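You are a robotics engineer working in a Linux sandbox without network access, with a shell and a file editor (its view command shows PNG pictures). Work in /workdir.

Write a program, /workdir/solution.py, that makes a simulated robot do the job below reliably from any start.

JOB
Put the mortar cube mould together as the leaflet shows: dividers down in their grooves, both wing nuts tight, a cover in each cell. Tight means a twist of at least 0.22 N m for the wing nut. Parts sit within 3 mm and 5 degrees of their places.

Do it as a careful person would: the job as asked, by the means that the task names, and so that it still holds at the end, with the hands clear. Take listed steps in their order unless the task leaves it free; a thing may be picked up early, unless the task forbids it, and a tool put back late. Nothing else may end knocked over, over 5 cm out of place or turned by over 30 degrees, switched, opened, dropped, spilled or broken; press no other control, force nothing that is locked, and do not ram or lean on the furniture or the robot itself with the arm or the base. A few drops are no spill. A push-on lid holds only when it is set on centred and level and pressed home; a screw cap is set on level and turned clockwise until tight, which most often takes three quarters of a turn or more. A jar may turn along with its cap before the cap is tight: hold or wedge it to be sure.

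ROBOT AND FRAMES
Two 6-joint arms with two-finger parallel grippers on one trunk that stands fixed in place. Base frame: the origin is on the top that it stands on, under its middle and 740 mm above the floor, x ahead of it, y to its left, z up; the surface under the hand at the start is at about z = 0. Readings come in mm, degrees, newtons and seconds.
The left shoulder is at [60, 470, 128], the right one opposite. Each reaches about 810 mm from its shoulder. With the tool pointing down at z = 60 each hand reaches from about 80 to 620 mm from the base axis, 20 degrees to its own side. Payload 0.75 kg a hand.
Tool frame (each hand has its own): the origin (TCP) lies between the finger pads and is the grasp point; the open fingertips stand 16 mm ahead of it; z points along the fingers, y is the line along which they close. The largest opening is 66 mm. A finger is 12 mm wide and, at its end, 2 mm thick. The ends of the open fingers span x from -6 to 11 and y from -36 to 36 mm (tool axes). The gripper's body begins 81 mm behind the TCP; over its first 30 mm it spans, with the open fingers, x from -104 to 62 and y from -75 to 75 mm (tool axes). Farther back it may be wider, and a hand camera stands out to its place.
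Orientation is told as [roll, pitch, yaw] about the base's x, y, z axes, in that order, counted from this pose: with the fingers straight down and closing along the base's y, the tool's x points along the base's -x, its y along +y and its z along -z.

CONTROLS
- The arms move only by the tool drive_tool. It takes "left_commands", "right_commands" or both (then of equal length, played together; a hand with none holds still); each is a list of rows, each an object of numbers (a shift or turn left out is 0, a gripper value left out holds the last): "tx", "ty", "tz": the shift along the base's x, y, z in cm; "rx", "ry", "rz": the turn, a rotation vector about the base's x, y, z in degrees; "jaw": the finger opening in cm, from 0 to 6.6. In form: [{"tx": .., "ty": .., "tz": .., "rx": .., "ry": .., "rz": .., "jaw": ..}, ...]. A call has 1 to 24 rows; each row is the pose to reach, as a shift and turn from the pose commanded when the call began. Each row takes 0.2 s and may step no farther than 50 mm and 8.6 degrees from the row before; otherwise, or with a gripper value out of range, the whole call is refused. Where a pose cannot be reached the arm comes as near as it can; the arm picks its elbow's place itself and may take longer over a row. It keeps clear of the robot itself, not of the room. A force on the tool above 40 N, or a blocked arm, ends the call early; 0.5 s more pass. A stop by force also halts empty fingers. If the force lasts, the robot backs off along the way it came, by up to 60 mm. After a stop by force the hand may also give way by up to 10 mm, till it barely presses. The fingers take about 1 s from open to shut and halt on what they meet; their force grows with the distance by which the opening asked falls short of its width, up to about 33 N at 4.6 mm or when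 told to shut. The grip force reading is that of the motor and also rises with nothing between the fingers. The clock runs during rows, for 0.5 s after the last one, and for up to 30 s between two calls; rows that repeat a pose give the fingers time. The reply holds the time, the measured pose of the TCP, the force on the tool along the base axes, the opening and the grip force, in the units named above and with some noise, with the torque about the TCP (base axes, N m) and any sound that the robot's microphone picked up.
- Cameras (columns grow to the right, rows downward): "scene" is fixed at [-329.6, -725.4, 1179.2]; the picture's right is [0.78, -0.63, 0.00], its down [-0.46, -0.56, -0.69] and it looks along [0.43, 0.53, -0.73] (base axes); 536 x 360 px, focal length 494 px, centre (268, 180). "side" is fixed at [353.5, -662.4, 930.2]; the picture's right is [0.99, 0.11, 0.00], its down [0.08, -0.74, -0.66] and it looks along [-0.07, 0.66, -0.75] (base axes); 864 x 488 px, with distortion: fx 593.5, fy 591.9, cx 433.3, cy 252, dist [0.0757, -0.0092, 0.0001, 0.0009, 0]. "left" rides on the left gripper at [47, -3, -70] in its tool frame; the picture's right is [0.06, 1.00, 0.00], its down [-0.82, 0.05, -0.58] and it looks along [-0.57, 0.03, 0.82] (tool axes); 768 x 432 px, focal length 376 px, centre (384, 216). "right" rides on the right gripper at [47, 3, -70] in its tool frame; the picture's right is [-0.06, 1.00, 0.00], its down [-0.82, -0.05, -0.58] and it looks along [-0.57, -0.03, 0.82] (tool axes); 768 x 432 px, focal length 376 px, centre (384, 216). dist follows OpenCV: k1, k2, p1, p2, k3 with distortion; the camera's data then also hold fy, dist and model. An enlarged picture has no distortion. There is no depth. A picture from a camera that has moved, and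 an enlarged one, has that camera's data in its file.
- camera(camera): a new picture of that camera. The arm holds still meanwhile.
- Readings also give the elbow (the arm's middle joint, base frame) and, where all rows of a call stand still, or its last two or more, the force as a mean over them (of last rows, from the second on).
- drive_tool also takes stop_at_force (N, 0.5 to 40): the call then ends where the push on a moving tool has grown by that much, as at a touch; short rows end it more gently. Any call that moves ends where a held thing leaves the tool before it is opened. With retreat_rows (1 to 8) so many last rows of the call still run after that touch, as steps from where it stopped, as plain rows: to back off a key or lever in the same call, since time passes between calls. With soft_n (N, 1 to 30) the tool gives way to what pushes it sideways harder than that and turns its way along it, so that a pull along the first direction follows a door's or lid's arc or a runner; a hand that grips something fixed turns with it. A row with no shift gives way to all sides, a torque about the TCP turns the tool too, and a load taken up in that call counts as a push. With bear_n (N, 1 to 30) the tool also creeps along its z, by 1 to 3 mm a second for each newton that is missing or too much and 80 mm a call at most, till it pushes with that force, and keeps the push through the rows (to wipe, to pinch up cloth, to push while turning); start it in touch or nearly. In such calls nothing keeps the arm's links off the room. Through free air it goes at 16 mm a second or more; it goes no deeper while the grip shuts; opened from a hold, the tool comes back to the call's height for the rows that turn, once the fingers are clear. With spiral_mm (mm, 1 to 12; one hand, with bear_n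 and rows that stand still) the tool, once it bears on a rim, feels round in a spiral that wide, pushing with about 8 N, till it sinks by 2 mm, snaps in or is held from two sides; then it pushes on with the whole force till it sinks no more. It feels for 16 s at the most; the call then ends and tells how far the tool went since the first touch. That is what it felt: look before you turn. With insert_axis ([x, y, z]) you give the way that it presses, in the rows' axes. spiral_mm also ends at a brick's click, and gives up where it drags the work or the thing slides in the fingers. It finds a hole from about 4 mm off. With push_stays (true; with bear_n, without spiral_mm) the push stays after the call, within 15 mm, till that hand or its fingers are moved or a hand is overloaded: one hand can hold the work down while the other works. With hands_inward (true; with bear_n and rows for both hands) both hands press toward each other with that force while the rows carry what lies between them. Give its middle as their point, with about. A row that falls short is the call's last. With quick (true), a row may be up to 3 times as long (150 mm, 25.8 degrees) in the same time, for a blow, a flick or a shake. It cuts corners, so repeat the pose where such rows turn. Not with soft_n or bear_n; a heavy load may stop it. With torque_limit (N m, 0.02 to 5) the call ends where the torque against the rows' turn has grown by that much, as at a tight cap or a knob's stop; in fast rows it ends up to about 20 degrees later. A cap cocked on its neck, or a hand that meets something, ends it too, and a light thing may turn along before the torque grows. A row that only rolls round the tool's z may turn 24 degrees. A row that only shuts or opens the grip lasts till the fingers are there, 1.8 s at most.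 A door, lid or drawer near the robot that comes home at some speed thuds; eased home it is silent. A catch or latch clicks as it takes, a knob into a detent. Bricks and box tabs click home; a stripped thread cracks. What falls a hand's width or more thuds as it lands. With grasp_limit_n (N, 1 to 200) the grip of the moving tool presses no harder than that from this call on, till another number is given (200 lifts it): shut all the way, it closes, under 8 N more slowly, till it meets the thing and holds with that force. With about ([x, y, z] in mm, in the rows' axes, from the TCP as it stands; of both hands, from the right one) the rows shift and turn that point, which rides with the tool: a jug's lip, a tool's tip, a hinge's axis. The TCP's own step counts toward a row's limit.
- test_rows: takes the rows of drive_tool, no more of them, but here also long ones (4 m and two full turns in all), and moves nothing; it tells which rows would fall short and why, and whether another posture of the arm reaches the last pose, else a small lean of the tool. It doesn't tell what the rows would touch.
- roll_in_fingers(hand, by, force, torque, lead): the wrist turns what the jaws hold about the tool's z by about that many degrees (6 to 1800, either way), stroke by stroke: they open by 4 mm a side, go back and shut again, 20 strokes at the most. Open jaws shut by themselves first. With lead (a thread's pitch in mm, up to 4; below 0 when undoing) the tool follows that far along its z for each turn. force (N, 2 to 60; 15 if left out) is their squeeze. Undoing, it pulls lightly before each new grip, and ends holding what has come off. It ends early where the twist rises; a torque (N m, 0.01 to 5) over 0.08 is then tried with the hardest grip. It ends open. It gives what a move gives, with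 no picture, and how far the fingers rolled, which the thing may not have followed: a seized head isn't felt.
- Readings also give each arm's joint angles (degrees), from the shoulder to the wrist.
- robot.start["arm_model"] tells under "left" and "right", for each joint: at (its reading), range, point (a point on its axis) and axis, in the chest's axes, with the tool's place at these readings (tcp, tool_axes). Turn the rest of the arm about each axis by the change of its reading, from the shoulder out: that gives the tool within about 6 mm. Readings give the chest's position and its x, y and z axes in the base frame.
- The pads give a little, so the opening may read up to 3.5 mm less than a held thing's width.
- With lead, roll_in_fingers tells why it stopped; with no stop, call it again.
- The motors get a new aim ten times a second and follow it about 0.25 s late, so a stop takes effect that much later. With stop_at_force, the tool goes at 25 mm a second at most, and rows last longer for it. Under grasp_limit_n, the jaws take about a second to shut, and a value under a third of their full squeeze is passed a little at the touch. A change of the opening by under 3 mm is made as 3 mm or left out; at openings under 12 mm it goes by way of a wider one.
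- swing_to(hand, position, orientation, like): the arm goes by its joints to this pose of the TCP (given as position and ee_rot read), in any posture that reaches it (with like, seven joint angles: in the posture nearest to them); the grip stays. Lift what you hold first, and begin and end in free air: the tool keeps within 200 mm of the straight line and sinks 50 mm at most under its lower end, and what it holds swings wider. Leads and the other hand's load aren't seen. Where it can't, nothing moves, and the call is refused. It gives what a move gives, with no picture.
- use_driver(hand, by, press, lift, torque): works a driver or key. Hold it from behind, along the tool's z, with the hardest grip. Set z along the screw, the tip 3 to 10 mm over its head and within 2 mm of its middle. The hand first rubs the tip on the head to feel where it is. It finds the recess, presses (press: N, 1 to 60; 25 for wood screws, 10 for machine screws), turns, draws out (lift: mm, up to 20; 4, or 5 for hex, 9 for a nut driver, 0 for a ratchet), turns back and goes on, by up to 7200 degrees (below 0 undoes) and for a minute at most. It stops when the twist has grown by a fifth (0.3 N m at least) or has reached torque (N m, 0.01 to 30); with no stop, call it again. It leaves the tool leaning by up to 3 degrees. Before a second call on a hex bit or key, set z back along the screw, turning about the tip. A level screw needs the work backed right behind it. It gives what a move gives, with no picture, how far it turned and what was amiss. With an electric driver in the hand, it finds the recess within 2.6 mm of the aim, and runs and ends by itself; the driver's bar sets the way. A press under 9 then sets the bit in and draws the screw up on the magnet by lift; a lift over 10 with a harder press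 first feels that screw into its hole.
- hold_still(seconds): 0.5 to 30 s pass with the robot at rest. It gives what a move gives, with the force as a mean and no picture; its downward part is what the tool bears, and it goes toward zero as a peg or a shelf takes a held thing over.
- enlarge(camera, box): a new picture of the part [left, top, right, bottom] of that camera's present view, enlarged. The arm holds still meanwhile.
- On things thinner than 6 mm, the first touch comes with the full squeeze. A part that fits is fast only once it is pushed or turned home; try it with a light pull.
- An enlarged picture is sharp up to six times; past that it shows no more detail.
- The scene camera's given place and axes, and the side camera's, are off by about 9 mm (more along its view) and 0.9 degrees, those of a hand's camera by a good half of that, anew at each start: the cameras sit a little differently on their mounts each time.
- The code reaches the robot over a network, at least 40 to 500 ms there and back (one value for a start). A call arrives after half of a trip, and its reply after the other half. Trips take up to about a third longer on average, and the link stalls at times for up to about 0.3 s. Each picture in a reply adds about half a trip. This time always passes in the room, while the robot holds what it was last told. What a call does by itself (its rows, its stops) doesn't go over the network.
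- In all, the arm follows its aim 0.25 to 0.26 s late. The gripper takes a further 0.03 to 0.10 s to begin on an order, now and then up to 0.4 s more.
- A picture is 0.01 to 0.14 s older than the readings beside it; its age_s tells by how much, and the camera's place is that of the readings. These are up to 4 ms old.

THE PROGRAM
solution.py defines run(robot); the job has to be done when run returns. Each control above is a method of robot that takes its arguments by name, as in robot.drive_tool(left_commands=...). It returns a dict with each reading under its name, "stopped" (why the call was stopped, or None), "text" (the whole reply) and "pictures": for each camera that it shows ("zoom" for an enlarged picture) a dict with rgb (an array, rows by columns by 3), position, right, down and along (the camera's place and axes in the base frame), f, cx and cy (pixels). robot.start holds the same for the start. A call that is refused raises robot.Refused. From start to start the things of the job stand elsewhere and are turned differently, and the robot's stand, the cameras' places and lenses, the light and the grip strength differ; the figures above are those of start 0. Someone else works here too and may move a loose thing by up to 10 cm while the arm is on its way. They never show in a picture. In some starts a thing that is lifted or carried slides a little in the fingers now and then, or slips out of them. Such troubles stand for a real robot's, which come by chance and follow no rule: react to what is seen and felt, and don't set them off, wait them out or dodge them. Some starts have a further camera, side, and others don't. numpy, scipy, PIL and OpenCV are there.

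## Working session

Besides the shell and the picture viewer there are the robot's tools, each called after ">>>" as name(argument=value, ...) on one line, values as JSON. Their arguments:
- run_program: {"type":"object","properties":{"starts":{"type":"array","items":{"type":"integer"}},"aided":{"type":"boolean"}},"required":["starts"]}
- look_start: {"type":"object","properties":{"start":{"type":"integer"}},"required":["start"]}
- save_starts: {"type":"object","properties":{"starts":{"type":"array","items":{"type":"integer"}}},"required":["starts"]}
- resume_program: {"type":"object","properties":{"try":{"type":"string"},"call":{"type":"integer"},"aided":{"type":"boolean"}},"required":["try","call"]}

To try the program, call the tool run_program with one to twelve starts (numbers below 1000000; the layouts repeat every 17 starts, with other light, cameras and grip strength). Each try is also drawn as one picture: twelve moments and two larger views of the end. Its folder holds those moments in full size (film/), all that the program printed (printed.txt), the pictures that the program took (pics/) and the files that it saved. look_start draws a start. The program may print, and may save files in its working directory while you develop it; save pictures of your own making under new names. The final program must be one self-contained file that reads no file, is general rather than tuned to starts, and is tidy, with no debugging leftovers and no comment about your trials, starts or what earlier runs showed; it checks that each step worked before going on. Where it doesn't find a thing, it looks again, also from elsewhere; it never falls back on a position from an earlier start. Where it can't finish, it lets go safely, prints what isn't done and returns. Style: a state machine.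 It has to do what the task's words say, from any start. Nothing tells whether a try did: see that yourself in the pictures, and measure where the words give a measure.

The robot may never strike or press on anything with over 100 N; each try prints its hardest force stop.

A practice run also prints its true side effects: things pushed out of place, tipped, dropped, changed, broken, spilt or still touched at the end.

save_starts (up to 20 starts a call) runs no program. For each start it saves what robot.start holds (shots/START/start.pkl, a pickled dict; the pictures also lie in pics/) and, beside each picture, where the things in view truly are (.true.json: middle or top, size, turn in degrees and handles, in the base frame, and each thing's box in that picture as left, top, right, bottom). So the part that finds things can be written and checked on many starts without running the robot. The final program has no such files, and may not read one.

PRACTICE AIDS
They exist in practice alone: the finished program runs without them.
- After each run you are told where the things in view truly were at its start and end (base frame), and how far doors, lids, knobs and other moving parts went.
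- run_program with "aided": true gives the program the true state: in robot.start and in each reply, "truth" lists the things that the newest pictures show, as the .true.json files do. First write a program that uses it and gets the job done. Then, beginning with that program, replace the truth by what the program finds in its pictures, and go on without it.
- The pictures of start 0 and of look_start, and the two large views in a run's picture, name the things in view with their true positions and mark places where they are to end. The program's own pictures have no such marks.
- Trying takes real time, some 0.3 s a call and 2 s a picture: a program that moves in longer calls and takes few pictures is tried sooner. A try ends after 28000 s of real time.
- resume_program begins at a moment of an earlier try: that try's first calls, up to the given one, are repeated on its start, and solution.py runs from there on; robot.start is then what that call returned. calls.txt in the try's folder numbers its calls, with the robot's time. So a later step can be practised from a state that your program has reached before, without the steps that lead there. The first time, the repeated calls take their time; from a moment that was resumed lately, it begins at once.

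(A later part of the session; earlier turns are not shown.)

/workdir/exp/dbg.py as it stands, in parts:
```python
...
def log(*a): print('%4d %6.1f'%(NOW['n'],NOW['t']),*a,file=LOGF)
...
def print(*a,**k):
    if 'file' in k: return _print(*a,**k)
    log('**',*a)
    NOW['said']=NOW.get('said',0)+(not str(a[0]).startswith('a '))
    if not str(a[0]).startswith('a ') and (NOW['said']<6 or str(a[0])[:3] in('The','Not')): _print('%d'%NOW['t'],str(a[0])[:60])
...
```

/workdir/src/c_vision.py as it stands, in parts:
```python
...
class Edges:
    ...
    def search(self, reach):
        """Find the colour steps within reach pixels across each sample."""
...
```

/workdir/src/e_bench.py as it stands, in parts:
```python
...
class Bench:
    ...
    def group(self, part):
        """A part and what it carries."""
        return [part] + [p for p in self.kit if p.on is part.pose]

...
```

>>> run_program(starts=[68,73,75,77,80,86,87,88,89,91], aided=true)

```text
start 68: the program ran to its end; ended at 676 s after 418 calls; force stops 0; side effects: none; picture: runs/038_start68/film.png
truly, at the start (base frame, mm): mould plate middle [352.0, 115.0, 49.0], turned -90.0 degrees; mould wall middle [521.0, 466.0, 25.0], turned -107.0 degrees; mould wall middle [478.0, 70.0, 25.0], turned 98.0 degrees; divider middle [217.0, 392.0, 31.0], turned -107.0 degrees; divider middle [206.0, 357.0, 31.0], turned -107.0 degrees; divider middle [196.0, 323.0, 31.0], turned -107.0 degrees; divider middle [186.0, 288.0, 31.0], turned -107.0 degrees; filling collar middle [284.0, -204.0, 10.0], turned -9.0 degrees; spacer middle [266.0, -26.0, 10.0], turned 116.0 degrees; spacer middle [472.0, -130.0, 10.0], turned -40.0 degrees; cell cover middle [217.0, 177.0, 20.0],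 turned -115.0 degrees; cell cover middle [298.0, 357.0, 20.0], turned 1.0 degrees; cell cover middle [387.0, 325.0, 20.0], turned 111.0 degrees; wing nut middle [151.0, 59.0, 9.0], turned -149.0 degrees; wing nut middle [416.0, -89.0, 9.0], turned -52.0 degrees; pier brick middle [438.0, -359.0, 17.0], turned 93.0 degrees
truly, at the end (base frame, mm): mould plate middle [352.0, 115.0, 49.0], turned -90.0 degrees; mould wall middle [320.0, 115.0, 39.0], turned 90.0 degrees; mould wall middle [443.0, 82.0, 14.0], turned 97.0 degrees; divider middle [217.0, 392.0, 31.0], turned -107.0 degrees; divider middle [206.0, 357.0, 31.0], turned -107.0 degrees; divider middle [196.0, 323.0, 31.0], turned -107.0 degrees; divider middle [186.0, 288.0, 31.0], turned -107.0 degrees; filling collar middle [284.0, -204.0, 10.0], turned -9.0 degrees; spacer middle [266.0, -26.0, 10.0], turned 116.0 degrees; spacer middle [472.0, -130.0, 10.0], turned -40.0 degrees; cell cover middle [217.0, 177.0, 20.0], turned -115.0 degrees; cell cover middle [298.0, 357.0, 20.0], turned 1.0 degrees; cell cover middle [387.0, 325.0, 20.0], turned 111.0 degrees; wing nut middle [151.0, 59.0, 9.0], turned -149.0 degrees; wing nut middle [416.0, -89.0, 9.0], turned -52.0 degrees; keystone middle [474.0, -780.0, 36.0], turned -95.0 degrees
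190 carry: the left hand was stopped: stopped in row 9 (left han
200 seek: the left hand fell short
242 reach: the wall is not where it was
290 reach: the wall is not where it was
339 reach: the wall is not where it was
675 Not done: wall, divider, divider, divider, divider, collar,

start 73: the program ran to its end; ended at 1552 s after 858 calls; force stops 0; side effects: none; picture: runs/038_start73/film.png
truly, at the start (base frame, mm): mould plate middle [350.0, 113.0, 49.0], turned -88.0 degrees; mould wall middle [476.0, 132.0, 25.0], turned 74.0 degrees; mould wall middle [189.0, 149.0, 25.0], turned 98.0 degrees; divider middle [269.0, 404.0, 31.0], turned -94.0 degrees; divider middle [266.0, 368.0, 31.0], turned -94.0 degrees; divider middle [264.0, 332.0, 31.0], turned -94.0 degrees; divider middle [261.0, 297.0, 31.0], turned -94.0 degrees; filling collar middle [377.0, -190.0, 10.0], turned 0.0 degrees; spacer middle [65.0, 225.0, 10.0], turned 165.0 degrees; spacer middle [256.0, -289.0, 10.0], turned -63.0 degrees; cell cover middle [365.0, 359.0, 20.0], turned 50.0 degrees; cell cover middle [333.0, 531.0, 20.0], turned 25.0 degrees; cell cover middle [492.0, 368.0, 20.0], turned 143.0 degrees; wing nut middle [111.0, 33.0, 9.0], turned -1.0 degrees; wing nut middle [180.0, -32.0, 9.0], turned -66.0 degrees; pier brick middle [438.0, -359.0, 17.0], turned 93.0 degrees
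truly, at the end (base frame, mm): mould plate middle [350.0, 113.0, 49.0], turned -88.0 degrees; mould wall middle [317.0, 111.0, 39.0], turned 92.0 degrees; mould wall middle [382.0, 113.0, 39.0], turned -88.0 degrees; divider middle [351.0, 28.0, 39.0], turned 91.0 degrees; divider middle [349.0, 141.0, 39.0], turned 91.0 degrees; divider middle [348.0, 196.0, 39.0], turned -88.0 degrees; divider middle [351.0, 85.0, 39.0], turned 92.0 degrees; filling collar middle [350.0, 113.0, 74.0], turned 91.0 degrees; spacer middle [346.0, 238.0, 80.0], turned -167.0 degrees; spacer middle [353.0, -13.0, 80.0], turned 109.0 degrees; cell cover middle [365.0, 359.0, 20.0], turned 50.0 degrees; cell cover middle [333.0, 531.0, 20.0], turned 25.0 degrees; cell cover middle [492.0, 368.0, 20.0], turned 143.0 degrees; wing nut middle [188.0, -65.0, 9.0], turned 151.0 degrees; wing nut middle [353.0, -13.0, 109.0], turned -163.0 degrees; keystone middle [474.0, -780.0, 36.0], turned -95.0 degrees
629 reach: the divider has moved
1552 Not done: wing nut, cover, cover, cover, tightening the wing

start 75: the program ran to its end; ended at 1523 s after 923 calls; force stops 0; side effects: none; picture: runs/038_start75/film.png
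truly, at the start (base frame, mm): mould plate middle [349.0, 77.0, 49.0], turned -91.0 degrees; mould wall middle [482.0, 239.0, 25.0], turned -84.0 degrees; mould wall middle [436.0, 21.0, 25.0], turned 92.0 degrees; divider middle [297.0, 420.0, 31.0], turned -68.0 degrees; divider middle [310.0, 387.0, 31.0], turned -68.0 degrees; divider middle [324.0, 354.0, 31.0], turned -68.0 degrees; divider middle [337.0, 320.0, 31.0], turned -68.0 degrees; filling collar middle [341.0, -190.0, 10.0], turned 3.0 degrees; spacer middle [258.0, 11.0, 10.0], turned -58.0 degrees; spacer middle [279.0, -287.0, 10.0], turned 119.0 degrees; cell cover middle [451.0, 507.0, 20.0], turned 124.0 degrees; cell cover middle [420.0, 329.0, 20.0], turned 88.0 degrees; cell cover middle [220.0, 224.0, 20.0], turned 136.0 degrees; wing nut middle [478.0, -38.0, 9.0], turned -87.0 degrees; wing nut middle [194.0, 35.0, 9.0], turned -4.0 degrees; slotted block middle [317.0, 370.0, 8.0], turned -68.0 degrees
truly, at the end (base frame, mm): mould plate middle [349.0, 76.0, 49.0], turned -91.0 degrees; mould wall middle [317.0, 78.0, 39.0], turned 89.0 degrees; mould wall middle [381.0, 76.0, 39.0], turned -91.0 degrees; divider middle [347.0, -7.0, 39.0], turned 89.0 degrees; divider middle [349.0, 48.0, 39.0], turned 89.0 degrees; divider middle [350.0, 104.0, 39.0], turned 89.0 degrees; divider middle [351.0, 160.0, 39.0], turned 89.0 degrees; filling collar middle [349.0, 77.0, 74.0], turned 89.0 degrees; spacer middle [351.0, 202.0, 80.0], turned -107.0 degrees; spacer middle [347.0, -49.0, 80.0], turned -67.0 degrees; cell cover middle [451.0, 507.0, 20.0], turned 124.0 degrees; cell cover middle [420.0, 329.0, 20.0], turned 88.0 degrees; cell cover middle [220.0, 224.0, 20.0], turned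 136.0 degrees; wing nut middle [208.0, -135.0, 9.0], turned 179.0 degrees; wing nut middle [347.0, -49.0, 109.0], turned -166.0 degrees; keystone middle [474.0, -780.0, 36.0], turned -95.0 degrees
164 reach: the wall has moved
237 grasp: the left hand was stopped: stopped in row 8 (left han
251 seek: the left hand fell short
299 carry: the left hand fell short
622 insert: the divider has slid in the fingers
1522 Not done: wing nut, cover, cover, cover, tightening the wing

start 77: the program ran to its end; ended at 3762 s after 1824 calls; force stops 0; side effects: none; picture: runs/038_start77/film.png
truly, at the start (base frame, mm): mould plate middle [358.0, 43.0, 49.0], turned -91.0 degrees; mould wall middle [390.0, 430.0, 25.0], turned -107.0 degrees; mould wall middle [476.0, -33.0, 25.0], turned 72.0 degrees; divider middle [284.0, 482.0, 31.0], turned -88.0 degrees; divider middle [285.0, 446.0, 31.0], turned -88.0 degrees; divider middle [287.0, 410.0, 31.0], turned -88.0 degrees; divider middle [288.0, 374.0, 31.0], turned -88.0 degrees; filling collar middle [335.0, -202.0, 10.0], turned 0.0 degrees; spacer middle [257.0, 35.0, 10.0], turned -97.0 degrees; spacer middle [156.0, -131.0, 10.0], turned 86.0 degrees; cell cover middle [148.0, 191.0, 20.0], turned -121.0 degrees; cell cover middle [62.0, 270.0, 20.0], turned 79.0 degrees; cell cover middle [315.0, 265.0, 20.0], turned -35.0 degrees; wing nut middle [234.0, -89.0, 9.0], turned -16.0 degrees; wing nut middle [423.0, -280.0, 9.0], turned -31.0 degrees; pier brick middle [438.0, -359.0, 17.0], turned 93.0 degrees
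truly, at the end (base frame, mm): mould plate middle [358.0, 43.0, 49.0], turned -91.0 degrees; mould wall middle [326.0, 44.0, 39.0], turned 89.0 degrees; mould wall middle [390.0, 43.0, 39.0], turned -91.0 degrees; divider middle [357.0, 16.0, 39.0], turned 89.0 degrees; divider middle [432.0, 286.0, 3.0], turned -94.0 degrees; divider middle [359.0, 71.0, 39.0], turned 89.0 degrees; divider middle [360.0, 127.0, 39.0], turned 89.0 degrees; filling collar middle [335.0, -202.0, 10.0], turned 0.0 degrees; spacer middle [257.0, 35.0, 10.0], turned -97.0 degrees; spacer middle [156.0, -131.0, 10.0], turned 86.0 degrees; cell cover middle [148.0, 191.0, 20.0], turned -121.0 degrees; cell cover middle [62.0, 270.0, 20.0], turned 79.0 degrees; cell cover middle [315.0, 265.0, 20.0], turned -35.0 degrees; wing nut middle [234.0, -89.0, 9.0], turned -16.0 degrees; wing nut middle [423.0, -280.0, 9.0], turned -31.0 degrees; keystone middle [474.0, -780.0, 36.0], turned -95.0 degrees
265 reach: the wall has moved
490 insert: the divider has slid in the fingers
504 carry: the divider has slid in the fingers
638 insert: the divider has slid in the fingers
774 insert: the divider has slid in the fingers
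3761 Not done: divider, collar, spacer, spacer, wing nut, wing nu

start 80: the program ran to its end; ended at 1532 s after 822 calls; force stops 0; side effects: none; picture: runs/038_start80/film.png
truly, at the start (base frame, mm): mould plate middle [352.0, 65.0, 49.0], turned -90.0 degrees; mould wall middle [229.0, 156.0, 25.0], turned 96.0 degrees; mould wall middle [446.0, -80.0, 25.0], turned 96.0 degrees; divider middle [130.0, 305.0, 31.0], turned -85.0 degrees; divider middle [133.0, 269.0, 31.0], turned -85.0 degrees; divider middle [137.0, 233.0, 31.0], turned -85.0 degrees; divider middle [140.0, 198.0, 31.0], turned -85.0 degrees; filling collar middle [543.0, -294.0, 10.0], turned 2.0 degrees; spacer middle [298.0, -124.0, 10.0], turned 38.0 degrees; spacer middle [162.0, -90.0, 10.0], turned 140.0 degrees; cell cover middle [320.0, 489.0, 20.0], turned 99.0 degrees; cell cover middle [328.0, 300.0, 20.0], turned 23.0 degrees; cell cover middle [460.0, 295.0, 20.0], turned 119.0 degrees; wing nut middle [468.0, 145.0, 9.0], turned -36.0 degrees; wing nut middle [505.0, -206.0, 9.0], turned 103.0 degrees; pier brick middle [438.0, -409.0, 17.0], turned 93.0 degrees
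truly, at the end (base frame, mm): mould plate middle [352.0, 65.0, 49.0], turned -90.0 degrees; mould wall middle [320.0, 64.0, 39.0], turned 90.0 degrees; mould wall middle [384.0, 65.0, 39.0], turned -90.0 degrees; divider middle [129.0, 311.0, 31.0], turned -84.0 degrees; divider middle [353.0, 149.0, 39.0], turned 90.0 degrees; divider middle [137.0, 235.0, 31.0], turned -85.0 degrees; divider middle [188.0, 38.0, 25.0], turned -151.0 degrees; filling collar middle [543.0, -294.0, 10.0], turned 2.0 degrees; spacer middle [298.0, -124.0, 10.0], turned 38.0 degrees; spacer middle [162.0, -90.0, 10.0], turned 140.0 degrees; cell cover middle [320.0, 489.0, 20.0], turned 99.0 degrees; cell cover middle [328.0, 300.0, 20.0], turned 23.0 degrees; cell cover middle [460.0, 295.0, 20.0], turned 119.0 degrees; wing nut middle [468.0, 145.0, 9.0], turned -36.0 degrees; wing nut middle [505.0, -206.0, 9.0], turned 103.0 degrees; keystone middle [474.0, -830.0, 36.0], turned -95.0 degrees
528 insert: the divider has slid in the fingers
623 release: the divider does not sit right
769 insert: the divider has slid in the fingers
1048 insert: the divider has slid in the fingers
1116 insert: the divider has slid in the fingers
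1532 Not done: divider, divider, divider, divider, collar, spacer

start 86: the program ran to its end; ended at 3759 s after 1777 calls; force stops 0; side effects: none; picture: runs/038_start86/film.png
truly, at the start (base frame, mm): mould plate middle [369.0, 120.0, 49.0], turned -86.0 degrees; mould wall middle [531.0, 373.0, 25.0], turned 4.0 degrees; mould wall middle [511.0, -5.0, 25.0], turned 92.0 degrees; divider middle [370.0, 424.0, 31.0], turned -101.0 degrees; divider middle [363.0, 389.0, 31.0], turned -101.0 degrees; divider middle [356.0, 354.0, 31.0], turned -101.0 degrees; divider middle [349.0, 318.0, 31.0], turned -101.0 degrees; filling collar middle [392.0, -194.0, 10.0], turned 3.0 degrees; spacer middle [376.0, -92.0, 10.0], turned 32.0 degrees; spacer middle [268.0, -266.0, 10.0], turned -82.0 degrees; cell cover middle [359.0, 523.0, 20.0], turned 94.0 degrees; cell cover middle [209.0, 281.0, 20.0], turned 94.0 degrees; cell cover middle [467.0, 533.0, 20.0], turned 17.0 degrees; wing nut middle [254.0, -29.0, 9.0], turned 92.0 degrees; wing nut middle [252.0, 167.0, 9.0], turned 74.0 degrees; pier brick middle [438.0, -359.0, 17.0], turned 93.0 degrees
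truly, at the end (base frame, mm): mould plate middle [369.0, 120.0, 49.0], turned -86.0 degrees; mould wall middle [401.0, 123.0, 39.0], turned -86.0 degrees; mould wall middle [336.0, 118.0, 39.0], turned 94.0 degrees; divider middle [361.0, 204.0, 39.0], turned 94.0 degrees; divider middle [368.0, 148.0, 39.0], turned 94.0 degrees; divider middle [370.0, 92.0, 39.0], turned 94.0 degrees; divider middle [342.0, 293.0, 14.0], turned 79.0 degrees; filling collar middle [392.0, -194.0, 10.0], turned 3.0 degrees; spacer middle [376.0, -92.0, 10.0], turned 32.0 degrees; spacer middle [268.0, -266.0, 10.0], turned -82.0 degrees; cell cover middle [359.0, 523.0, 20.0], turned 94.0 degrees; cell cover middle [209.0, 281.0, 20.0], turned 94.0 degrees; cell cover middle [467.0, 533.0, 20.0], turned 17.0 degrees; wing nut middle [254.0, -29.0, 9.0], turned 92.0 degrees; wing nut middle [252.0, 167.0, 9.0], turned 74.0 degrees; keystone middle [474.0, -780.0, 36.0], turned -95.0 degrees
270 carry: the left hand was stopped: stopped in row 6 (left han
1419 choose: no way is found to take a divider to its place
1628 choose: no way is found to take a divider to its place
1840 choose: no way is found to take a divider to its place
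2052 choose: no way is found to take a divider to its place
3758 Not done: divider, collar, spacer, spacer, wing nut, wing nu

start 87: the program ran to its end; ended at 1940 s after 1024 calls; force stops 0; side effects: none; picture: runs/038_start87/film.png
truly, at the start (base frame, mm): mould plate middle [345.0, 42.0, 49.0], turned 88.0 degrees; mould wall middle [493.0, 240.0, 25.0], turned -100.0 degrees; mould wall middle [475.0, -25.0, 25.0], turned 87.0 degrees; divider middle [231.0, 402.0, 31.0], turned -71.0 degrees; divider middle [243.0, 368.0, 31.0], turned -71.0 degrees; divider middle [255.0, 334.0, 31.0], turned -71.0 degrees; divider middle [267.0, 300.0, 31.0], turned -71.0 degrees; filling collar middle [391.0, -209.0, 10.0], turned 169.0 degrees; spacer middle [230.0, 215.0, 10.0], turned 120.0 degrees; spacer middle [186.0, -112.0, 10.0], turned -54.0 degrees; cell cover middle [403.0, 310.0, 20.0], turned 8.0 degrees; cell cover middle [269.0, 485.0, 20.0], turned -111.0 degrees; cell cover middle [448.0, 521.0, 20.0], turned -17.0 degrees; wing nut middle [242.0, -32.0, 9.0], turned -150.0 degrees; wing nut middle [189.0, 114.0, 9.0], turned 159.0 degrees; pier brick middle [438.0, -359.0, 17.0], turned 93.0 degrees
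truly, at the end (base frame, mm): mould plate middle [345.0, 42.0, 49.0], turned 88.0 degrees; mould wall middle [313.0, 43.0, 39.0], turned 88.0 degrees; mould wall middle [377.0, 40.0, 39.0], turned -92.0 degrees; divider middle [331.0, -40.0, 41.0], turned 178.0 degrees; divider middle [345.0, 13.0, 39.0], turned 88.0 degrees; divider middle [346.0, 69.0, 39.0], turned 88.0 degrees; divider middle [347.0, 126.0, 39.0], turned -92.0 degrees; filling collar middle [391.0, -209.0, 10.0], turned 169.0 degrees; spacer middle [230.0, 215.0, 10.0], turned 120.0 degrees; spacer middle [186.0, -112.0, 10.0], turned -54.0 degrees; cell cover middle [403.0, 310.0, 20.0], turned 8.0 degrees; cell cover middle [269.0, 485.0, 20.0], turned -111.0 degrees; cell cover middle [448.0, 521.0, 20.0], turned -17.0 degrees; wing nut middle [242.0, -32.0, 9.0], turned -150.0 degrees; wing nut middle [189.0, 114.0, 9.0], turned 159.0 degrees; keystone middle [474.0, -780.0, 36.0], turned -95.0 degrees
268 reach: the wall has moved
696 insert: the divider has slid in the fingers
712 carry: the divider has slid in the fingers
733 carry: the divider has slid in the fingers
746 insert: the divider has slid in the fingers
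1939 Not done: divider, collar, spacer, spacer, wing nut, wing nu

start 88: the program ran to its end; ended at 1842 s after 867 calls; force stops 0; side effects: none; picture: runs/038_start88/film.png
truly, at the start (base frame, mm): mould plate middle [321.0, 56.0, 49.0], turned -87.0 degrees; mould wall middle [447.0, 219.0, 25.0], turned 100.0 degrees; mould wall middle [465.0, -202.0, 25.0], turned 105.0 degrees; divider middle [291.0, 356.0, 31.0], turned -79.0 degrees; divider middle [298.0, 321.0, 31.0], turned -79.0 degrees; divider middle [305.0, 286.0, 31.0], turned -79.0 degrees; divider middle [311.0, 250.0, 31.0], turned -79.0 degrees; filling collar middle [239.0, -283.0, 10.0], turned 12.0 degrees; spacer middle [116.0, -14.0, 10.0], turned -102.0 degrees; spacer middle [448.0, 9.0, 10.0], turned 2.0 degrees; cell cover middle [113.0, 163.0, 20.0], turned 116.0 degrees; cell cover middle [430.0, 436.0, 20.0], turned -6.0 degrees; cell cover middle [574.0, 367.0, 20.0], turned 48.0 degrees; wing nut middle [466.0, 61.0, 9.0], turned 47.0 degrees; wing nut middle [451.0, -51.0, 9.0], turned -85.0 degrees; pier brick middle [438.0, -409.0, 17.0], turned 93.0 degrees
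truly, at the end (base frame, mm): mould plate middle [321.0, 56.0, 49.0], turned -87.0 degrees; mould wall middle [353.0, 58.0, 39.0], turned -87.0 degrees; mould wall middle [289.0, 55.0, 39.0], turned 93.0 degrees; divider middle [325.0, -28.0, 39.0], turned 92.0 degrees; divider middle [322.0, 28.0, 39.0], turned 92.0 degrees; divider middle [319.0, 84.0, 39.0], turned 92.0 degrees; divider middle [317.0, 140.0, 39.0], turned 93.0 degrees; filling collar middle [321.0, 56.0, 74.0], turned 93.0 degrees; spacer middle [327.0, -69.0, 80.0], turned -140.0 degrees; spacer middle [315.0, 182.0, 80.0], turned -54.0 degrees; cell cover middle [113.0, 163.0, 20.0], turned 116.0 degrees; cell cover middle [430.0, 436.0, 20.0], turned -6.0 degrees; cell cover middle [574.0, 367.0, 20.0], turned 48.0 degrees; wing nut middle [448.0, 280.0, 9.0], turned 149.0 degrees; wing nut middle [327.0, -70.0, 109.0], turned -162.0 degrees; keystone middle [474.0, -830.0, 36.0], turned -95.0 degrees
1841 Not done: wing nut, cover, cover, cover, tightening the wing

start 89: the program ran to its end; ended at 1308 s after 779 calls; force stops 0; side effects: none; picture: runs/038_start89/film.png
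truly, at the start (base frame, mm): mould plate middle [352.0, 124.0, 49.0], turned -94.0 degrees; mould wall middle [457.0, 232.0, 25.0], turned 96.0 degrees; mould wall middle [477.0, -16.0, 25.0], turned 78.0 degrees; divider middle [285.0, 439.0, 31.0], turned -107.0 degrees; divider middle [274.0, 404.0, 31.0], turned -107.0 degrees; divider middle [264.0, 370.0, 31.0], turned -107.0 degrees; divider middle [253.0, 336.0, 31.0], turned -107.0 degrees; filling collar middle [407.0, -195.0, 10.0], turned 9.0 degrees; spacer middle [225.0, 178.0, 10.0], turned 157.0 degrees; spacer middle [132.0, -141.0, 10.0], turned 23.0 degrees; cell cover middle [589.0, 396.0, 20.0], turned 163.0 degrees; cell cover middle [85.0, 191.0, 20.0], turned 125.0 degrees; cell cover middle [464.0, 473.0, 20.0], turned -90.0 degrees; wing nut middle [336.0, -78.0, 9.0], turned -112.0 degrees; wing nut middle [205.0, -16.0, 9.0], turned 116.0 degrees; pier brick middle [438.0, -359.0, 17.0], turned 93.0 degrees
truly, at the end (base frame, mm): mould plate middle [352.0, 124.0, 49.0], turned -94.0 degrees; mould wall middle [384.0, 122.0, 39.0], turned -94.0 degrees; mould wall middle [319.0, 126.0, 39.0], turned 86.0 degrees; divider middle [357.0, 208.0, 39.0], turned -95.0 degrees; divider middle [350.0, 96.0, 39.0], turned -94.0 degrees; divider middle [353.0, 152.0, 39.0], turned -94.0 degrees; divider middle [345.0, 40.0, 39.0], turned -94.0 degrees; filling collar middle [351.0, 124.0, 74.0], turned 86.0 degrees; spacer middle [361.0, 250.0, 80.0], turned 33.0 degrees; spacer middle [343.0, -1.0, 80.0], turned -42.0 degrees; cell cover middle [589.0, 396.0, 20.0], turned 163.0 degrees; cell cover middle [85.0, 191.0, 20.0], turned 125.0 degrees; cell cover middle [464.0, 473.0, 20.0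], turned -90.0 degrees; wing nut middle [229.0, -118.0, 8.0], turned 25.0 degrees; wing nut middle [361.0, 250.0, 109.0], turned -4.0 degrees; keystone middle [474.0, -780.0, 36.0], turned -95.0 degrees
1295 carry: the right hand was stopped: stopped in row 7 (right h
1307 Not done: wing nut, cover, cover, cover, tightening the wing

start 91: the program ran to its end; ended at 1673 s after 944 calls; force stops 0; side effects: none; picture: runs/038_start91/film.png
truly, at the start (base frame, mm): mould plate middle [333.0, 138.0, 49.0], turned -82.0 degrees; mould wall middle [435.0, 120.0, 25.0], turned -93.0 degrees; mould wall middle [499.0, 3.0, 25.0], turned 100.0 degrees; divider middle [307.0, 457.0, 31.0], turned -89.0 degrees; divider middle [308.0, 421.0, 31.0], turned -89.0 degrees; divider middle [309.0, 385.0, 31.0], turned -89.0 degrees; divider middle [309.0, 349.0, 31.0], turned -89.0 degrees; filling collar middle [366.0, -220.0, 10.0], turned -165.0 degrees; spacer middle [127.0, 29.0, 10.0], turned -107.0 degrees; spacer middle [400.0, -81.0, 10.0], turned -84.0 degrees; cell cover middle [314.0, 528.0, 20.0], turned 18.0 degrees; cell cover middle [524.0, 395.0, 20.0], turned 111.0 degrees; cell cover middle [110.0, 251.0, 20.0], turned 159.0 degrees; wing nut middle [212.0, 80.0, 9.0], turned -55.0 degrees; wing nut middle [272.0, -60.0, 9.0], turned 21.0 degrees; pier brick middle [438.0, -359.0, 17.0], turned 93.0 degrees
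truly, at the end (base frame, mm): mould plate middle [333.0, 138.0, 49.0], turned -82.0 degrees; mould wall middle [365.0, 143.0, 39.0], turned -82.0 degrees; mould wall middle [301.0, 134.0, 39.0], turned 98.0 degrees; divider middle [344.0, 55.0, 39.0], turned -82.0 degrees; divider middle [336.0, 110.0, 39.0], turned -82.0 degrees; divider middle [321.0, 221.0, 39.0], turned -82.0 degrees; divider middle [328.0, 165.0, 39.0], turned -82.0 degrees; filling collar middle [333.0, 138.0, 74.0], turned -82.0 degrees; spacer middle [316.0, 263.0, 80.0], turned -135.0 degrees; spacer middle [350.0, 13.0, 80.0], turned -136.0 degrees; cell cover middle [341.0, 81.0, 78.0], turned -172.0 degrees; cell cover middle [333.0, 137.0, 78.0], turned 8.0 degrees; cell cover middle [324.0, 192.0, 78.0], turned -172.0 degrees; wing nut middle [315.0, 262.0, 102.0], turned 178.0 degrees; wing nut middle [350.0, 13.0, 102.0], turned -13.0 degrees; keystone middle [474.0, -780.0, 36.0], turned -95.0 degrees
1672 The mould is together.
```

```bash
cd /workdir; for s in 73 75 88 89; do echo == $s; grep -E "plan wing" runs/038_start$s/log.txt | cut -c14-130 | sed 's/plan wing nut//; s/early 0//' | head -7; done; echo; grep -E "plan div|\*\*|lower|STOP|entry" runs/038_start80/log.txt | cut -c1-130 | sed -n '7,30p'
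```

```text
== 73
  right at [192 -36 9] -> seat [355 -24 97] tilt 0/90 q3 95/100 cost 7.9  0.3s
  right at [193 -36 34] -> seat [355 -24 97] tilt 0/90 q3 94/99 cost 7.0  0.1s
  left at [113 37 8] -> SPOT [180 36 9] tilt 22/20 q3 93/108 cost 13.4  4.8s
  left at [114 38 34] -> SPOT [180 36 9] tilt 34/8 q3 89/100 cost 10.1  4.7s
  left at [177 33 9] -> SPOT [180 36 9] tilt 8/20 q3 100/108 cost 12.9  4.6s
  left at [180 32 33] -> SPOT [180 36 9] tilt 4/22 q3 95/109 cost 10.3  4.7s
  left at [180 39 9] -> SPOT [190 18 9] tilt 2/10 q3 97/89 cost 12.4  4.8s
== 75
  right at [174 34 9] -> seat [327 -61 97] tilt 30/60 q3 104/101 cost 4.8  0.4s
  right at [171 33 29] -> seat [327 -61 97] tilt 29/60 q3 104/102 cost 3.3  0.1s
  right at [470 -48 9] -> SPOT [402 -190 9] tilt 20/20 q3 50/100 cost 14.0  4.9s
  right at [472 -49 38] -> SPOT [190 -162 9] tilt 31/9 q3 61/118 cost 9.6  5.3s
  right at [192 -160 10] -> SPOT [190 -162 9] tilt 17/0 q3 107/114 cost 12.1  4.7s
  right at [191 -160 33] -> SPOT [190 -162 9] tilt 17/1 q3 105/115 cost 9.4  5.2s
  right at [191 -163 9] -> SPOT [190 -162 9] tilt 17/0 q3 107/114 cost 12.1  5.4s
== 88
  right at [454 -62 10] -> seat [318 -84 97] tilt 10/80 q3 60/111 cost 8.8  11.4s
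  right at [455 -62 34] -> seat [318 -84 97] tilt 11/80 q3 59/111 cost 5.6  0.1s
  left at [446 57 9] -> SPOT [424 260 9] tilt 10/10 q3 59/101 cost 9.3  5.3s
  left at [444 59 32] -> SPOT [424 260 9] tilt 9/10 q3 57/101 cost 8.6  5.5s
  left at [421 261 9] -> SPOT [436 260 9] tilt 6/10 q3 106/92 cost 11.1  5.2s
  left at [424 261 32] -> SPOT [436 260 9] tilt 8/10 q3 105/92 cost 8.7  5.3s
  left at [440 260 9] -> SPOT [424 260 9] tilt 7/10 q3 93/109 cost 11.0  4.8s
== 89
  left at [187 -18 9] -> seat [356 253 97] tilt 20/70 q3 78/128 cost 6.0  0.4s
  left at [188 -19 34] -> seat [357 253 97] tilt 20/70 q3 77/128 cost 4.4  0.1s
  right at [341 -80 9] -> SPOT [258 -130 9] tilt 9/10 q3 92/100 cost 11.5  5.1s
  right at [343 -82 34] -> SPOT [284 -100 9] tilt 14/6 q3 95/92 cost 8.9  5.2s
  right at [284 -98 9] -> SPOT [184 -60 9] tilt 7/10 q3 104/93 cost 11.4  5.4s
  right at [285 -97 32] -> SPOT [184 -60 9] tilt 7/10 q3 102/93 cost 8.9  4.8s
  right at [185 -57 9] -> SPOT [280 -104 9] tilt 7/10 q3 92/107 cost 11.6  4.7s

 181  338.6   plan divider left at [133 280 6] -> seat [353 161 14] tilt 10/10 q3 136/103 cost 2.8 early 18 0.2s
 193  362.9   plan divider left at [132 281 31] -> SPOT [190 50 0] tilt 11/10 q3 134/94 cost 7.1 early 18 1.7s
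 204  387.4   plan divider left at [191 50 0] -> seat [352 161 14] tilt 10/10 q3 94/103 cost 2.5 early 18 0.1s
 217  406.1   plan divider left at [191 51 27] -> SPOT [190 50 0] tilt 9/11 q3 92/94 cost 7.2 early 18 1.2s
 227  424.2   plan divider left at [189 47 0] -> seat [352 161 14] tilt 10/10 q3 93/103 cost 2.5 early 18 0.2s
 237  438.4   plan divider left at [189 49 26] -> seat [352 161 14] tilt 9/11 q3 91/103 cost 1.8 early 18 0.0s
 264  498.1   entry [-0.2 0.7 52.8 0.1 -0.1 -0.1]
 276  528.9 ** insert: the divider has slid in the fingers
 281  541.1   plan divider left at [353 166 72] -> seat [353 162 14] tilt 10/11 q3 98/103 cost 1.8 early 18 0.0s
 296  580.7   entry [-0.3 -0.2 51.0 0.0 -0.1 -0.1]
 305  601.5   lower True [1.1 -0.1 17.7 -0.1 -0.3 -0.2] F [4.0 -1.2 4.7]
 315  623.1 ** release: the divider does not sit right
 319  628.8   plan divider left at [139 211 6] -> seat [353 162 14] tilt 0/0 q3 129/94 cost 2.8 early 18 0.2s
 330  650.3   plan divider left at [140 213 31] -> seat [353 162 14] tilt 0/1 q3 127/95 cost 1.7 early 18 0.0s
 339  678.9   entry [-0.6 0.0 51.3 -0.2 0.0 -0.1]
 345  684.5   lower False [-0.3 0.4 53.4 0.5 3.8 -0.0] F [-4.8 7.8 -6.2]
 363  707.6   entry [-0.4 -0.5 51.5 0.1 -0.2 -0.2]
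 369  713.1   lower False [-0.3 0.1 53.2 0.0 2.0 -0.0] F [-2.8 4.4 -3.5]
 393  749.6   entry [0.5 2.1 51.6 0.0 0.1 0.1]
 399  755.1   lower False [1.7 1.8 53.1 -0.1 1.7 0.6] F [0.0 -0.6 -2.2]
 405  764.2   entry [0.6 -1.1 52.4 0.3 -0.1 0.0]
 411  769.7 ** insert: the divider has slid in the fingers
 416  774.2   plan divider left at [350 160 75] -> SPOT [190 50 0] tilt 2/12 q3 85/96 cost 7.2 early 18 1.6s
 426  791.8   plan divider left at [188 42 0] -> seat [352 162 14] tilt 10/10 q3 91/103 cost 2.5 early 18 0.2s
```

```bash
cd /workdir && cat > tools/t27.py <<'E'
import sys,glob,re,numpy as np
# first stage of each lowering: entry, landing
rows=[]
for d in sorted(glob.glob('/workdir/runs/%s*'%sys.argv[1])):
    cur=None; ent=None; first=None
    for l in open(d+'/log.txt'):
        m=re.search(r'plan (\w+) .*q3 \d+/(\d+).*early (\d+)',l)
        if m: cur,q3,early=m.group(1),int(m.group(2)),int(m.group(3))
        m=re.search(r'entry \[(.*)\]',l)
        if m: ent=np.array(m.group(1).split(),float); first=None
        m=re.search(r'slide \[(.*?)\].*push',l)
        if m and ent is not None and first is None:
            first=np.array(m.group(1).split(),float)
            if cur==sys.argv[2]: rows.append((d[-2:],early,q3,ent,first))
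ok=np.array([r[4][2]<4 for r in rows]); E=np.array([r[3] for r in rows]); early=np.array([r[1] for r in rows])
for e in set(early):
    s=early==e; print('early',e,'n',s.sum(),'ok %.2f'%ok[s].mean())
    for k,n in ((0,'x'),(1,'y'),(5,'yaw'),(2,'z')):
        a=np.abs(E[s,k]) if k!=2 else E[s,k]-np.median(E[s,k]); b=[0,.25,.5,.75,1.1,9] if k!=2 else [-9,-1,-.3,.3,1,9]
        print('  ',n,' '.join('%s:%d/%d'%(hi,ok[s][(a>=lo)&(a<hi)].sum(),((a>=lo)&(a<hi)).sum()) for lo,hi in zip(b,b[1:])))
    print('   by start',' '.join('%s:%d/%d'%(n,sum(o for o,r in zip(ok,rows) if r[0]==n and r[1]==e),sum(r[0]==n and r[1]==e for r in rows)) for n in sorted({r[0] for r in rows})))
E
python tools/t27.py 033 divider; python tools/t27.py 038 divider; sed -n '/^ 330/,/^ 369/p' runs/038_start80/log.txt | sed 's/hand \[/h[/; s/truth.*//' | cut -c1-200 | sed -n '2,28p'
```

```text
early 0 n 114 ok 0.58
   x 0.25:24/41 0.5:17/28 0.75:17/28 1.1:7/13 9:1/4
   y 0.25:22/34 0.5:15/28 0.75:18/27 1.1:8/11 9:3/14
   yaw 0.25:59/103 0.5:6/10 0.75:1/1 1.1:0/0 9:0/0
   z -1:13/21 -0.3:17/29 0.3:14/27 1:13/21 9:9/16
   by start 62:4/4 68:10/11 73:2/3 75:1/37 76:4/4 77:12/14 78:8/10 80:1/1 81:11/12 82:4/7 83:5/6 84:4/5
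early 18 n 7 ok 0.57
   x 0.25:0/1 0.5:1/3 0.75:1/1 1.1:0/0 9:2/2
   y 0.25:2/3 0.5:0/0 0.75:2/3 1.1:0/0 9:0/1
   yaw 0.25:3/5 0.5:1/2 0.75:0/0 1.1:0/0 9:0/0
   z -1:0/1 -0.3:0/1 0.3:2/2 1:1/2 9:1/1
   by start 62:0/0 68:0/0 73:0/0 75:0/0 76:0/0 77:0/0 78:0/0 80:0/0 81:0/0 82:4/7 83:0/0 84:0/0
early 18 n 60 ok 0.67
   x 0.25:20/24 0.5:12/16 0.75:7/15 1.1:1/3 9:0/2
   y 0.25:13/17 0.5:10/13 0.75:11/18 1.1:4/4 9:2/8
   yaw 0.25:33/49 0.5:7/10 0.75:0/1 1.1:0/0 9:0/0
   z -1:2/6 -0.3:10/17 0.3:10/16 1:13/16 9:5/5
   by start 73:3/5 75:6/6 77:5/7 80:7/21 86:2/3 87:5/6 88:4/4 89:4/4 91:4/4
 333  656.3   look#101 x9 l h[-0.4 0.4 -0.2 0.0 -0.1 0.0] sup [0.83 5312.74] 8.2s | divider [0.4 0.1 -0.3 -0.6 1.7 -0.4] sup [0.69 489.80 0.66] gap 56.7 
 333  656.3 INSERT
 334  666.4      slide [-1.0 -1.3 -0.8] dq [0.59 -0.58 1.65 -1.56 -1.30 1.17] err [-0.30 0.25 -0.21 0.20 0.20 -0.37] F [11 -14 -1] 
 335  667.5      slide [-0.7 0.2 0.4] dq [0.30 -0.08 0.65 -0.20 -0.81 0.39] err [-0.14 -0.06 0.02 0.21 0.15 -0.22] F [12 -13 0] 
 337  667.5   look#103 x9 l h[0.2 0.2 -0.1 0.0 -0.1 -0.0] sup [0.83 5455.70] 8.3s | divider [-0.1 -0.1 0.1 0.3 -0.4 -0.0] sup [0.71 496.21 0.67] gap 56.7 
 338  677.7      slide [0.4 1.5 -0.5] dq [-0.17 0.30 0.23 0.43 -0.51 -0.25] err [0.37 -0.14 0.32 -0.44 -0.18 0.48] F [2 -1 5] 
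 339  678.9      slide [0.2 0.6 -0.7] dq [-0.36 0.28 -0.02 0.44 -0.25 -0.47] err [0.14 0.07 0.02 -0.16 0.06 0.27] F [-3 5 0] 
 339  678.9   entry [-0.6 0.0 51.3 -0.2 0.0 -0.1]
 340  681.0      slide [0.6 -2.6 6.3] dq [-0.14 0.43 1.02 0.15 -1.61 -0.24] err [-0.26 -0.48 -0.52 0.20 0.11 -0.07] F [4 -4 16] push
 342  681.0   look#105 x1 l h[-0.3 0.0 -0.2 -0.1 -0.0 -0.0] sup [0.83 5309.33] 1.0s | divider [-0.3 -0.0 -0.5 0.8 2.9 -0.1] sup [0.77 495.90 0.70] gap 56.7 
 343  684.5      slide [-0.9 0.2 -0.4] dq [-0.00 -0.21 -0.48 0.00 0.69 -0.01] err [-0.14 -0.11 0.24 0.17 -0.12 -0.29] F [-5 8 -6] 
 345  684.5   look#107 x1 l h[0.2 0.1 0.1 0.0 0.0 0.1] sup [0.84 5404.51] 1.0s | divider [0.1 0.1 0.1 -0.4 1.4 -0.0] sup [0.75 497.72 0.66] gap 56.7 
 345  684.5   lower False [-0.3 0.4 53.4 0.5 3.8 -0.0] F [-4.8 7.8 -6.2]
 346  687.5      slide [-0.1 -0.3 -1.0] dq [1.68 -2.37 2.08 -3.29 -2.11 2.64] err [-0.29 0.13 -0.01 0.59 -0.07 -0.27] F [12 -12 -1] 
 347  688.7      slide [0.5 0.4 0.4] dq [0.29 0.06 0.44 -0.61 -0.54 0.31] err [0.19 -0.15 0.15 -0.25 -0.21 0.22] F [1 -2 5] 
 349  688.7   look#109 x1 l h[-0.4 -0.2 -0.0 0.0 0.0 -0.0] sup [0.83 6314.76] 1.1s | divider [-0.2 -0.0 -0.2 0.7 -1.4 -0.0] sup [0.74 499.17 0.72] gap 56.7 
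 350  691.8      slide [0.3 0.9 0.2] dq [-0.82 0.61 -0.24 1.85 0.32 -1.27] err [0.12 -0.04 -0.00 -0.01 0.13 -0.09] F [-8 7 -2] 
 351  692.9      slide [0.3 -0.9 -1.3] dq [-0.12 0.18 0.30 0.00 -0.57 0.11] err [-0.00 0.25 -0.12 -0.11 -0.10 0.24] F [4 -2 5] 
 352  694.9      slide [-0.7 1.0 -0.2] dq [-0.00 -0.74 -0.97 0.14 1.67 -0.31] err [-0.04 0.03 -0.02 0.14 0.37 -0.41] F [1 1 -10] 
 353  696.2      slide [0.7 -0.4 0.5] dq [0.04 0.16 0.45 -0.15 -0.98 0.43] err [-0.01 0.05 -0.17 0.08 0.02 -0.07] F [3 -2 5] 
 355  696.2   look#111 x1 l h[0.2 0.0 0.0 0.0 0.0 0.0] sup [0.83 5691.62] 1.0s | divider [0.0 -0.1 0.0 -0.0 -0.0 0.1] sup [0.73 498.29 0.70] gap 56.7 
 356  699.1      slide [-0.3 -0.8 -0.2] dq [-0.01 0.14 0.48 -0.07 -0.51 -0.10] err [-0.06 0.01 0.04 -0.09 -0.18 0.12] F [2 -1 4] 
 357  700.2      slide [-1.3 0.3 -1.4] dq [0.06 0.13 0.25 0.08 -0.26 -0.10] err [-0.05 -0.10 0.44 -0.11 -0.32 0.16] F [2 -3 3] 
 358  702.2      slide [0.1 0.1 0.8] dq [0.05 -0.38 -1.53 0.13 1.89 -0.23] err [-0.04 0.11 -0.33 0.14 0.46 -0.16] F [-1 0 -10] 
 359  703.4      slide [0.3 -0.5 0.7] dq [0.04 0.08 0.76 -0.14 -1.07 0.19] err [-0.00 -0.11 0.05 -0.04 -0.21 -0.15] F [2 -3 5] 
 361  703.4   look#113 x1 l h[0.1 0.1 0.1 -0.0 0.0 0.1] sup [0.83 5742.22] 1.1s | divider [0.0 0.0 -0.0 0.0 -0.1 0.1] sup [0.73 495.41 0.70] gap 56.7 
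 362  706.3      slide [-0.1 0.6 1.0] dq [-0.03 0.28 0.28 0.08 -0.27 0.01] err [0.01 -0.17 0.06 0.09 0.07 0.23] F [2 -2 5] 
```

```bash
cd /workdir && for s in 68 86 89 75 77; do echo == $s; grep -n -B3 -A2 -E "STOP.*(left the tool|row 8 .left)|heard" runs/038_start$s/log.txt | cut -c1-220 | sed 's/hand \[[^]]*\]//; s/; the commanded.*//; s/(me.*//' | head -8; done; grep -c . runs/038_start77/log.txt; grep -E "\*\*|SPOT" runs/038_start77/log.txt | cut -c1-110 | sed -n '3,22p'
```

```text
== 68
50- 125  187.0 CARRY
51- 127  187.0   look#30 x1 l  sup [0.88 1979.69] 0.5s | wall [-0.7 -0.1 0.5 0.1 0.5 -0.1] sup [0.88 921.02 0.78] gap 13.7 truth [479.0, 70.0, 53.0] yaw 98.0 tilt 1 
52- 128  187.0   plan wall left at [491 92 28] -> seat [396 138 14] tilt 10/10 q3 56/72 cost 0.6 early 0 0.0s
53: 129  190.6 STOP drive_tool stopped in row 9 (left hand): the held thing left the tool
54- 129  190.6    from [-42.1 43.2 54.6 -4.2 73.6 -140.1] to [-51.4 33.7 69.2 8.4 84.1 36.7] rows 40 row4 [-42.1 38.3 54.6 -4.2 78.5 -140.1] now [-42.1 32.6 54.7 -4.2 82.6 -140.1] F [-7.7 7.2 0.6]
55- 129  190.6 ** carry: the left hand was stopped: stopped in row 9 (left hand): the held thing left the tool
== 86
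80- 173  267.2 CARRY
81- 175  267.2   look#46 x1 l  sup [0.86 4708.78] 0.7s | divider [-0.8 0.1 -1.0 -0.2 0.3 -0.0] sup [0.85 494.01 0.83] gap 56.4 truth [351.0, 318.0, 54.0] yaw -101.0 tilt 0 
82- 176  267.2   plan divider left at [365 307 29] -> seat [375 192 14] tilt 1/0 q3 119/103 cost 1.7 early 18 0.0s
83: 177  270.5 STOP drive_tool stopped in row 6 (left hand): the held thing left the tool
84- 177  270.5    from [-29.9 0.9 119.2 2.7 58.1 70.4] to [-43.3 10.8 96.4 2.3 70.9 41.9] rows 15 row4 [-29.9 -10.8 119.2 2.7 69.8 70.4] now [-30.0 -10.3 118.4 2.7 70.5 69.7] F [1.1 -1.0 1.9]
85- 177  270.5 ** carry: the left hand was stopped: stopped in row 6 (left hand): the held thing left the tool
== 89
427- 770 1286.9 CARRY
428- 772 1286.9   look#221 x1 r  sup [0.90 153.33] 0.3s | wing nut [-0.0 0.3 -0.6 0.6 1.0 -0.2] sup [0.90 153.33 0.88] gap 11.8 truth [282.0, -136.0, 32.0] yaw 90.0 tilt 90 
429- 773 1286.9   plan wing nut right at [259 -130 34] -> SPOT [258 -130 9] tilt 8/11 q3 111/99 cost 8.8 early 0 5.4s
430: 774 1295.2 STOP drive_tool stopped in row 7 (right hand): the held thing left the tool
431- 774 1295.2    from [54.9 12.7 110.5 5.4 51.2 140.5] to [60.3 21.2 97.6 -6.2 70.0 151.7] rows 10 row4 [56.8 9.7 105.9 1.3 63.8 144.4] now [58.6 12.1 102.0 -2.6 70.0 148.5] F [-3.0 -3.6 -1.3]
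432- 774 1295.2 ** carry: the right hand was stopped: stopped in row 7 (right hand): the held thing left the tool
== 75
52- 132  215.6 REACH
53- 135  224.4   look#29 x2 l  sup [0.91 912.65] 0.5s | wall [0.1 0.2 0.0 0.0 0.0 0.2] sup [0.96 343.75 0.95] gap 29.6 truth [436.0, 21.0, 25.0] yaw 92.0 tilt 0 
54- 135  224.4 GRASP
55: 143  237.9 STOP drive_tool stopped in row 8 (left hand): the held thing left the tool
56- 143  237.9    from [-47.2 47.6 51.7 -7.0 74.2 -134.3] to [-47.2 46.7 48.6 -6.9 78.2 -134.8] rows 6 row4 [-47.2 46.8 49.2 -6.9 77.5 -134.7] now [-47.1 45.5 48.1 -7.0 78.4 -135.0] F [-10.1 10.9 -2.3]
57- 143  237.9 ** grasp: the left hand was stopped: stopped in row 8 (left hand): the held thing left the tool
--
477- 798 1299.3 REACH
== 77
934
 138  230.7   plan wall right at [454 -60 28] -> SPOT [190 50 0] tilt 19/21 q3 62/81 cost 6.5 early 0 0.5s
 153  265.0 ** reach: the wall has moved
 207  324.5 ** a wall is in place
 262  422.7 ** a divider is in place
 299  490.1 ** insert: the divider has slid in the fingers
 307  504.3 ** carry: the divider has slid in the fingers
 340  561.6 ** a divider is in place
 377  638.3 ** insert: the divider has slid in the fingers
 436  774.6 ** insert: the divider has slid in the fingers
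 441  785.3   plan divider left at [345 -1 77] -> SPOT [410 250 0] tilt 11/28 q3 56/103 cost 7.4 early 18 1.4s
 598 1121.9 ** a divider is in place
 699 1341.9 ** choose: no way is found to take a divider to its place
 801 1560.8 ** choose: no way is found to take a divider to its place
 903 1780.7 ** choose: no way is found to take a divider to its place
1005 2000.0 ** choose: no way is found to take a divider to its place
1107 2219.7 ** choose: no way is found to take a divider to its place
1209 2436.3 ** choose: no way is found to take a divider to its place
1311 2653.7 ** choose: no way is found to take a divider to its place
1413 2873.7 ** choose: no way is found to take a divider to its place
1515 3094.9 ** choose: no way is found to take a divider to its place
```

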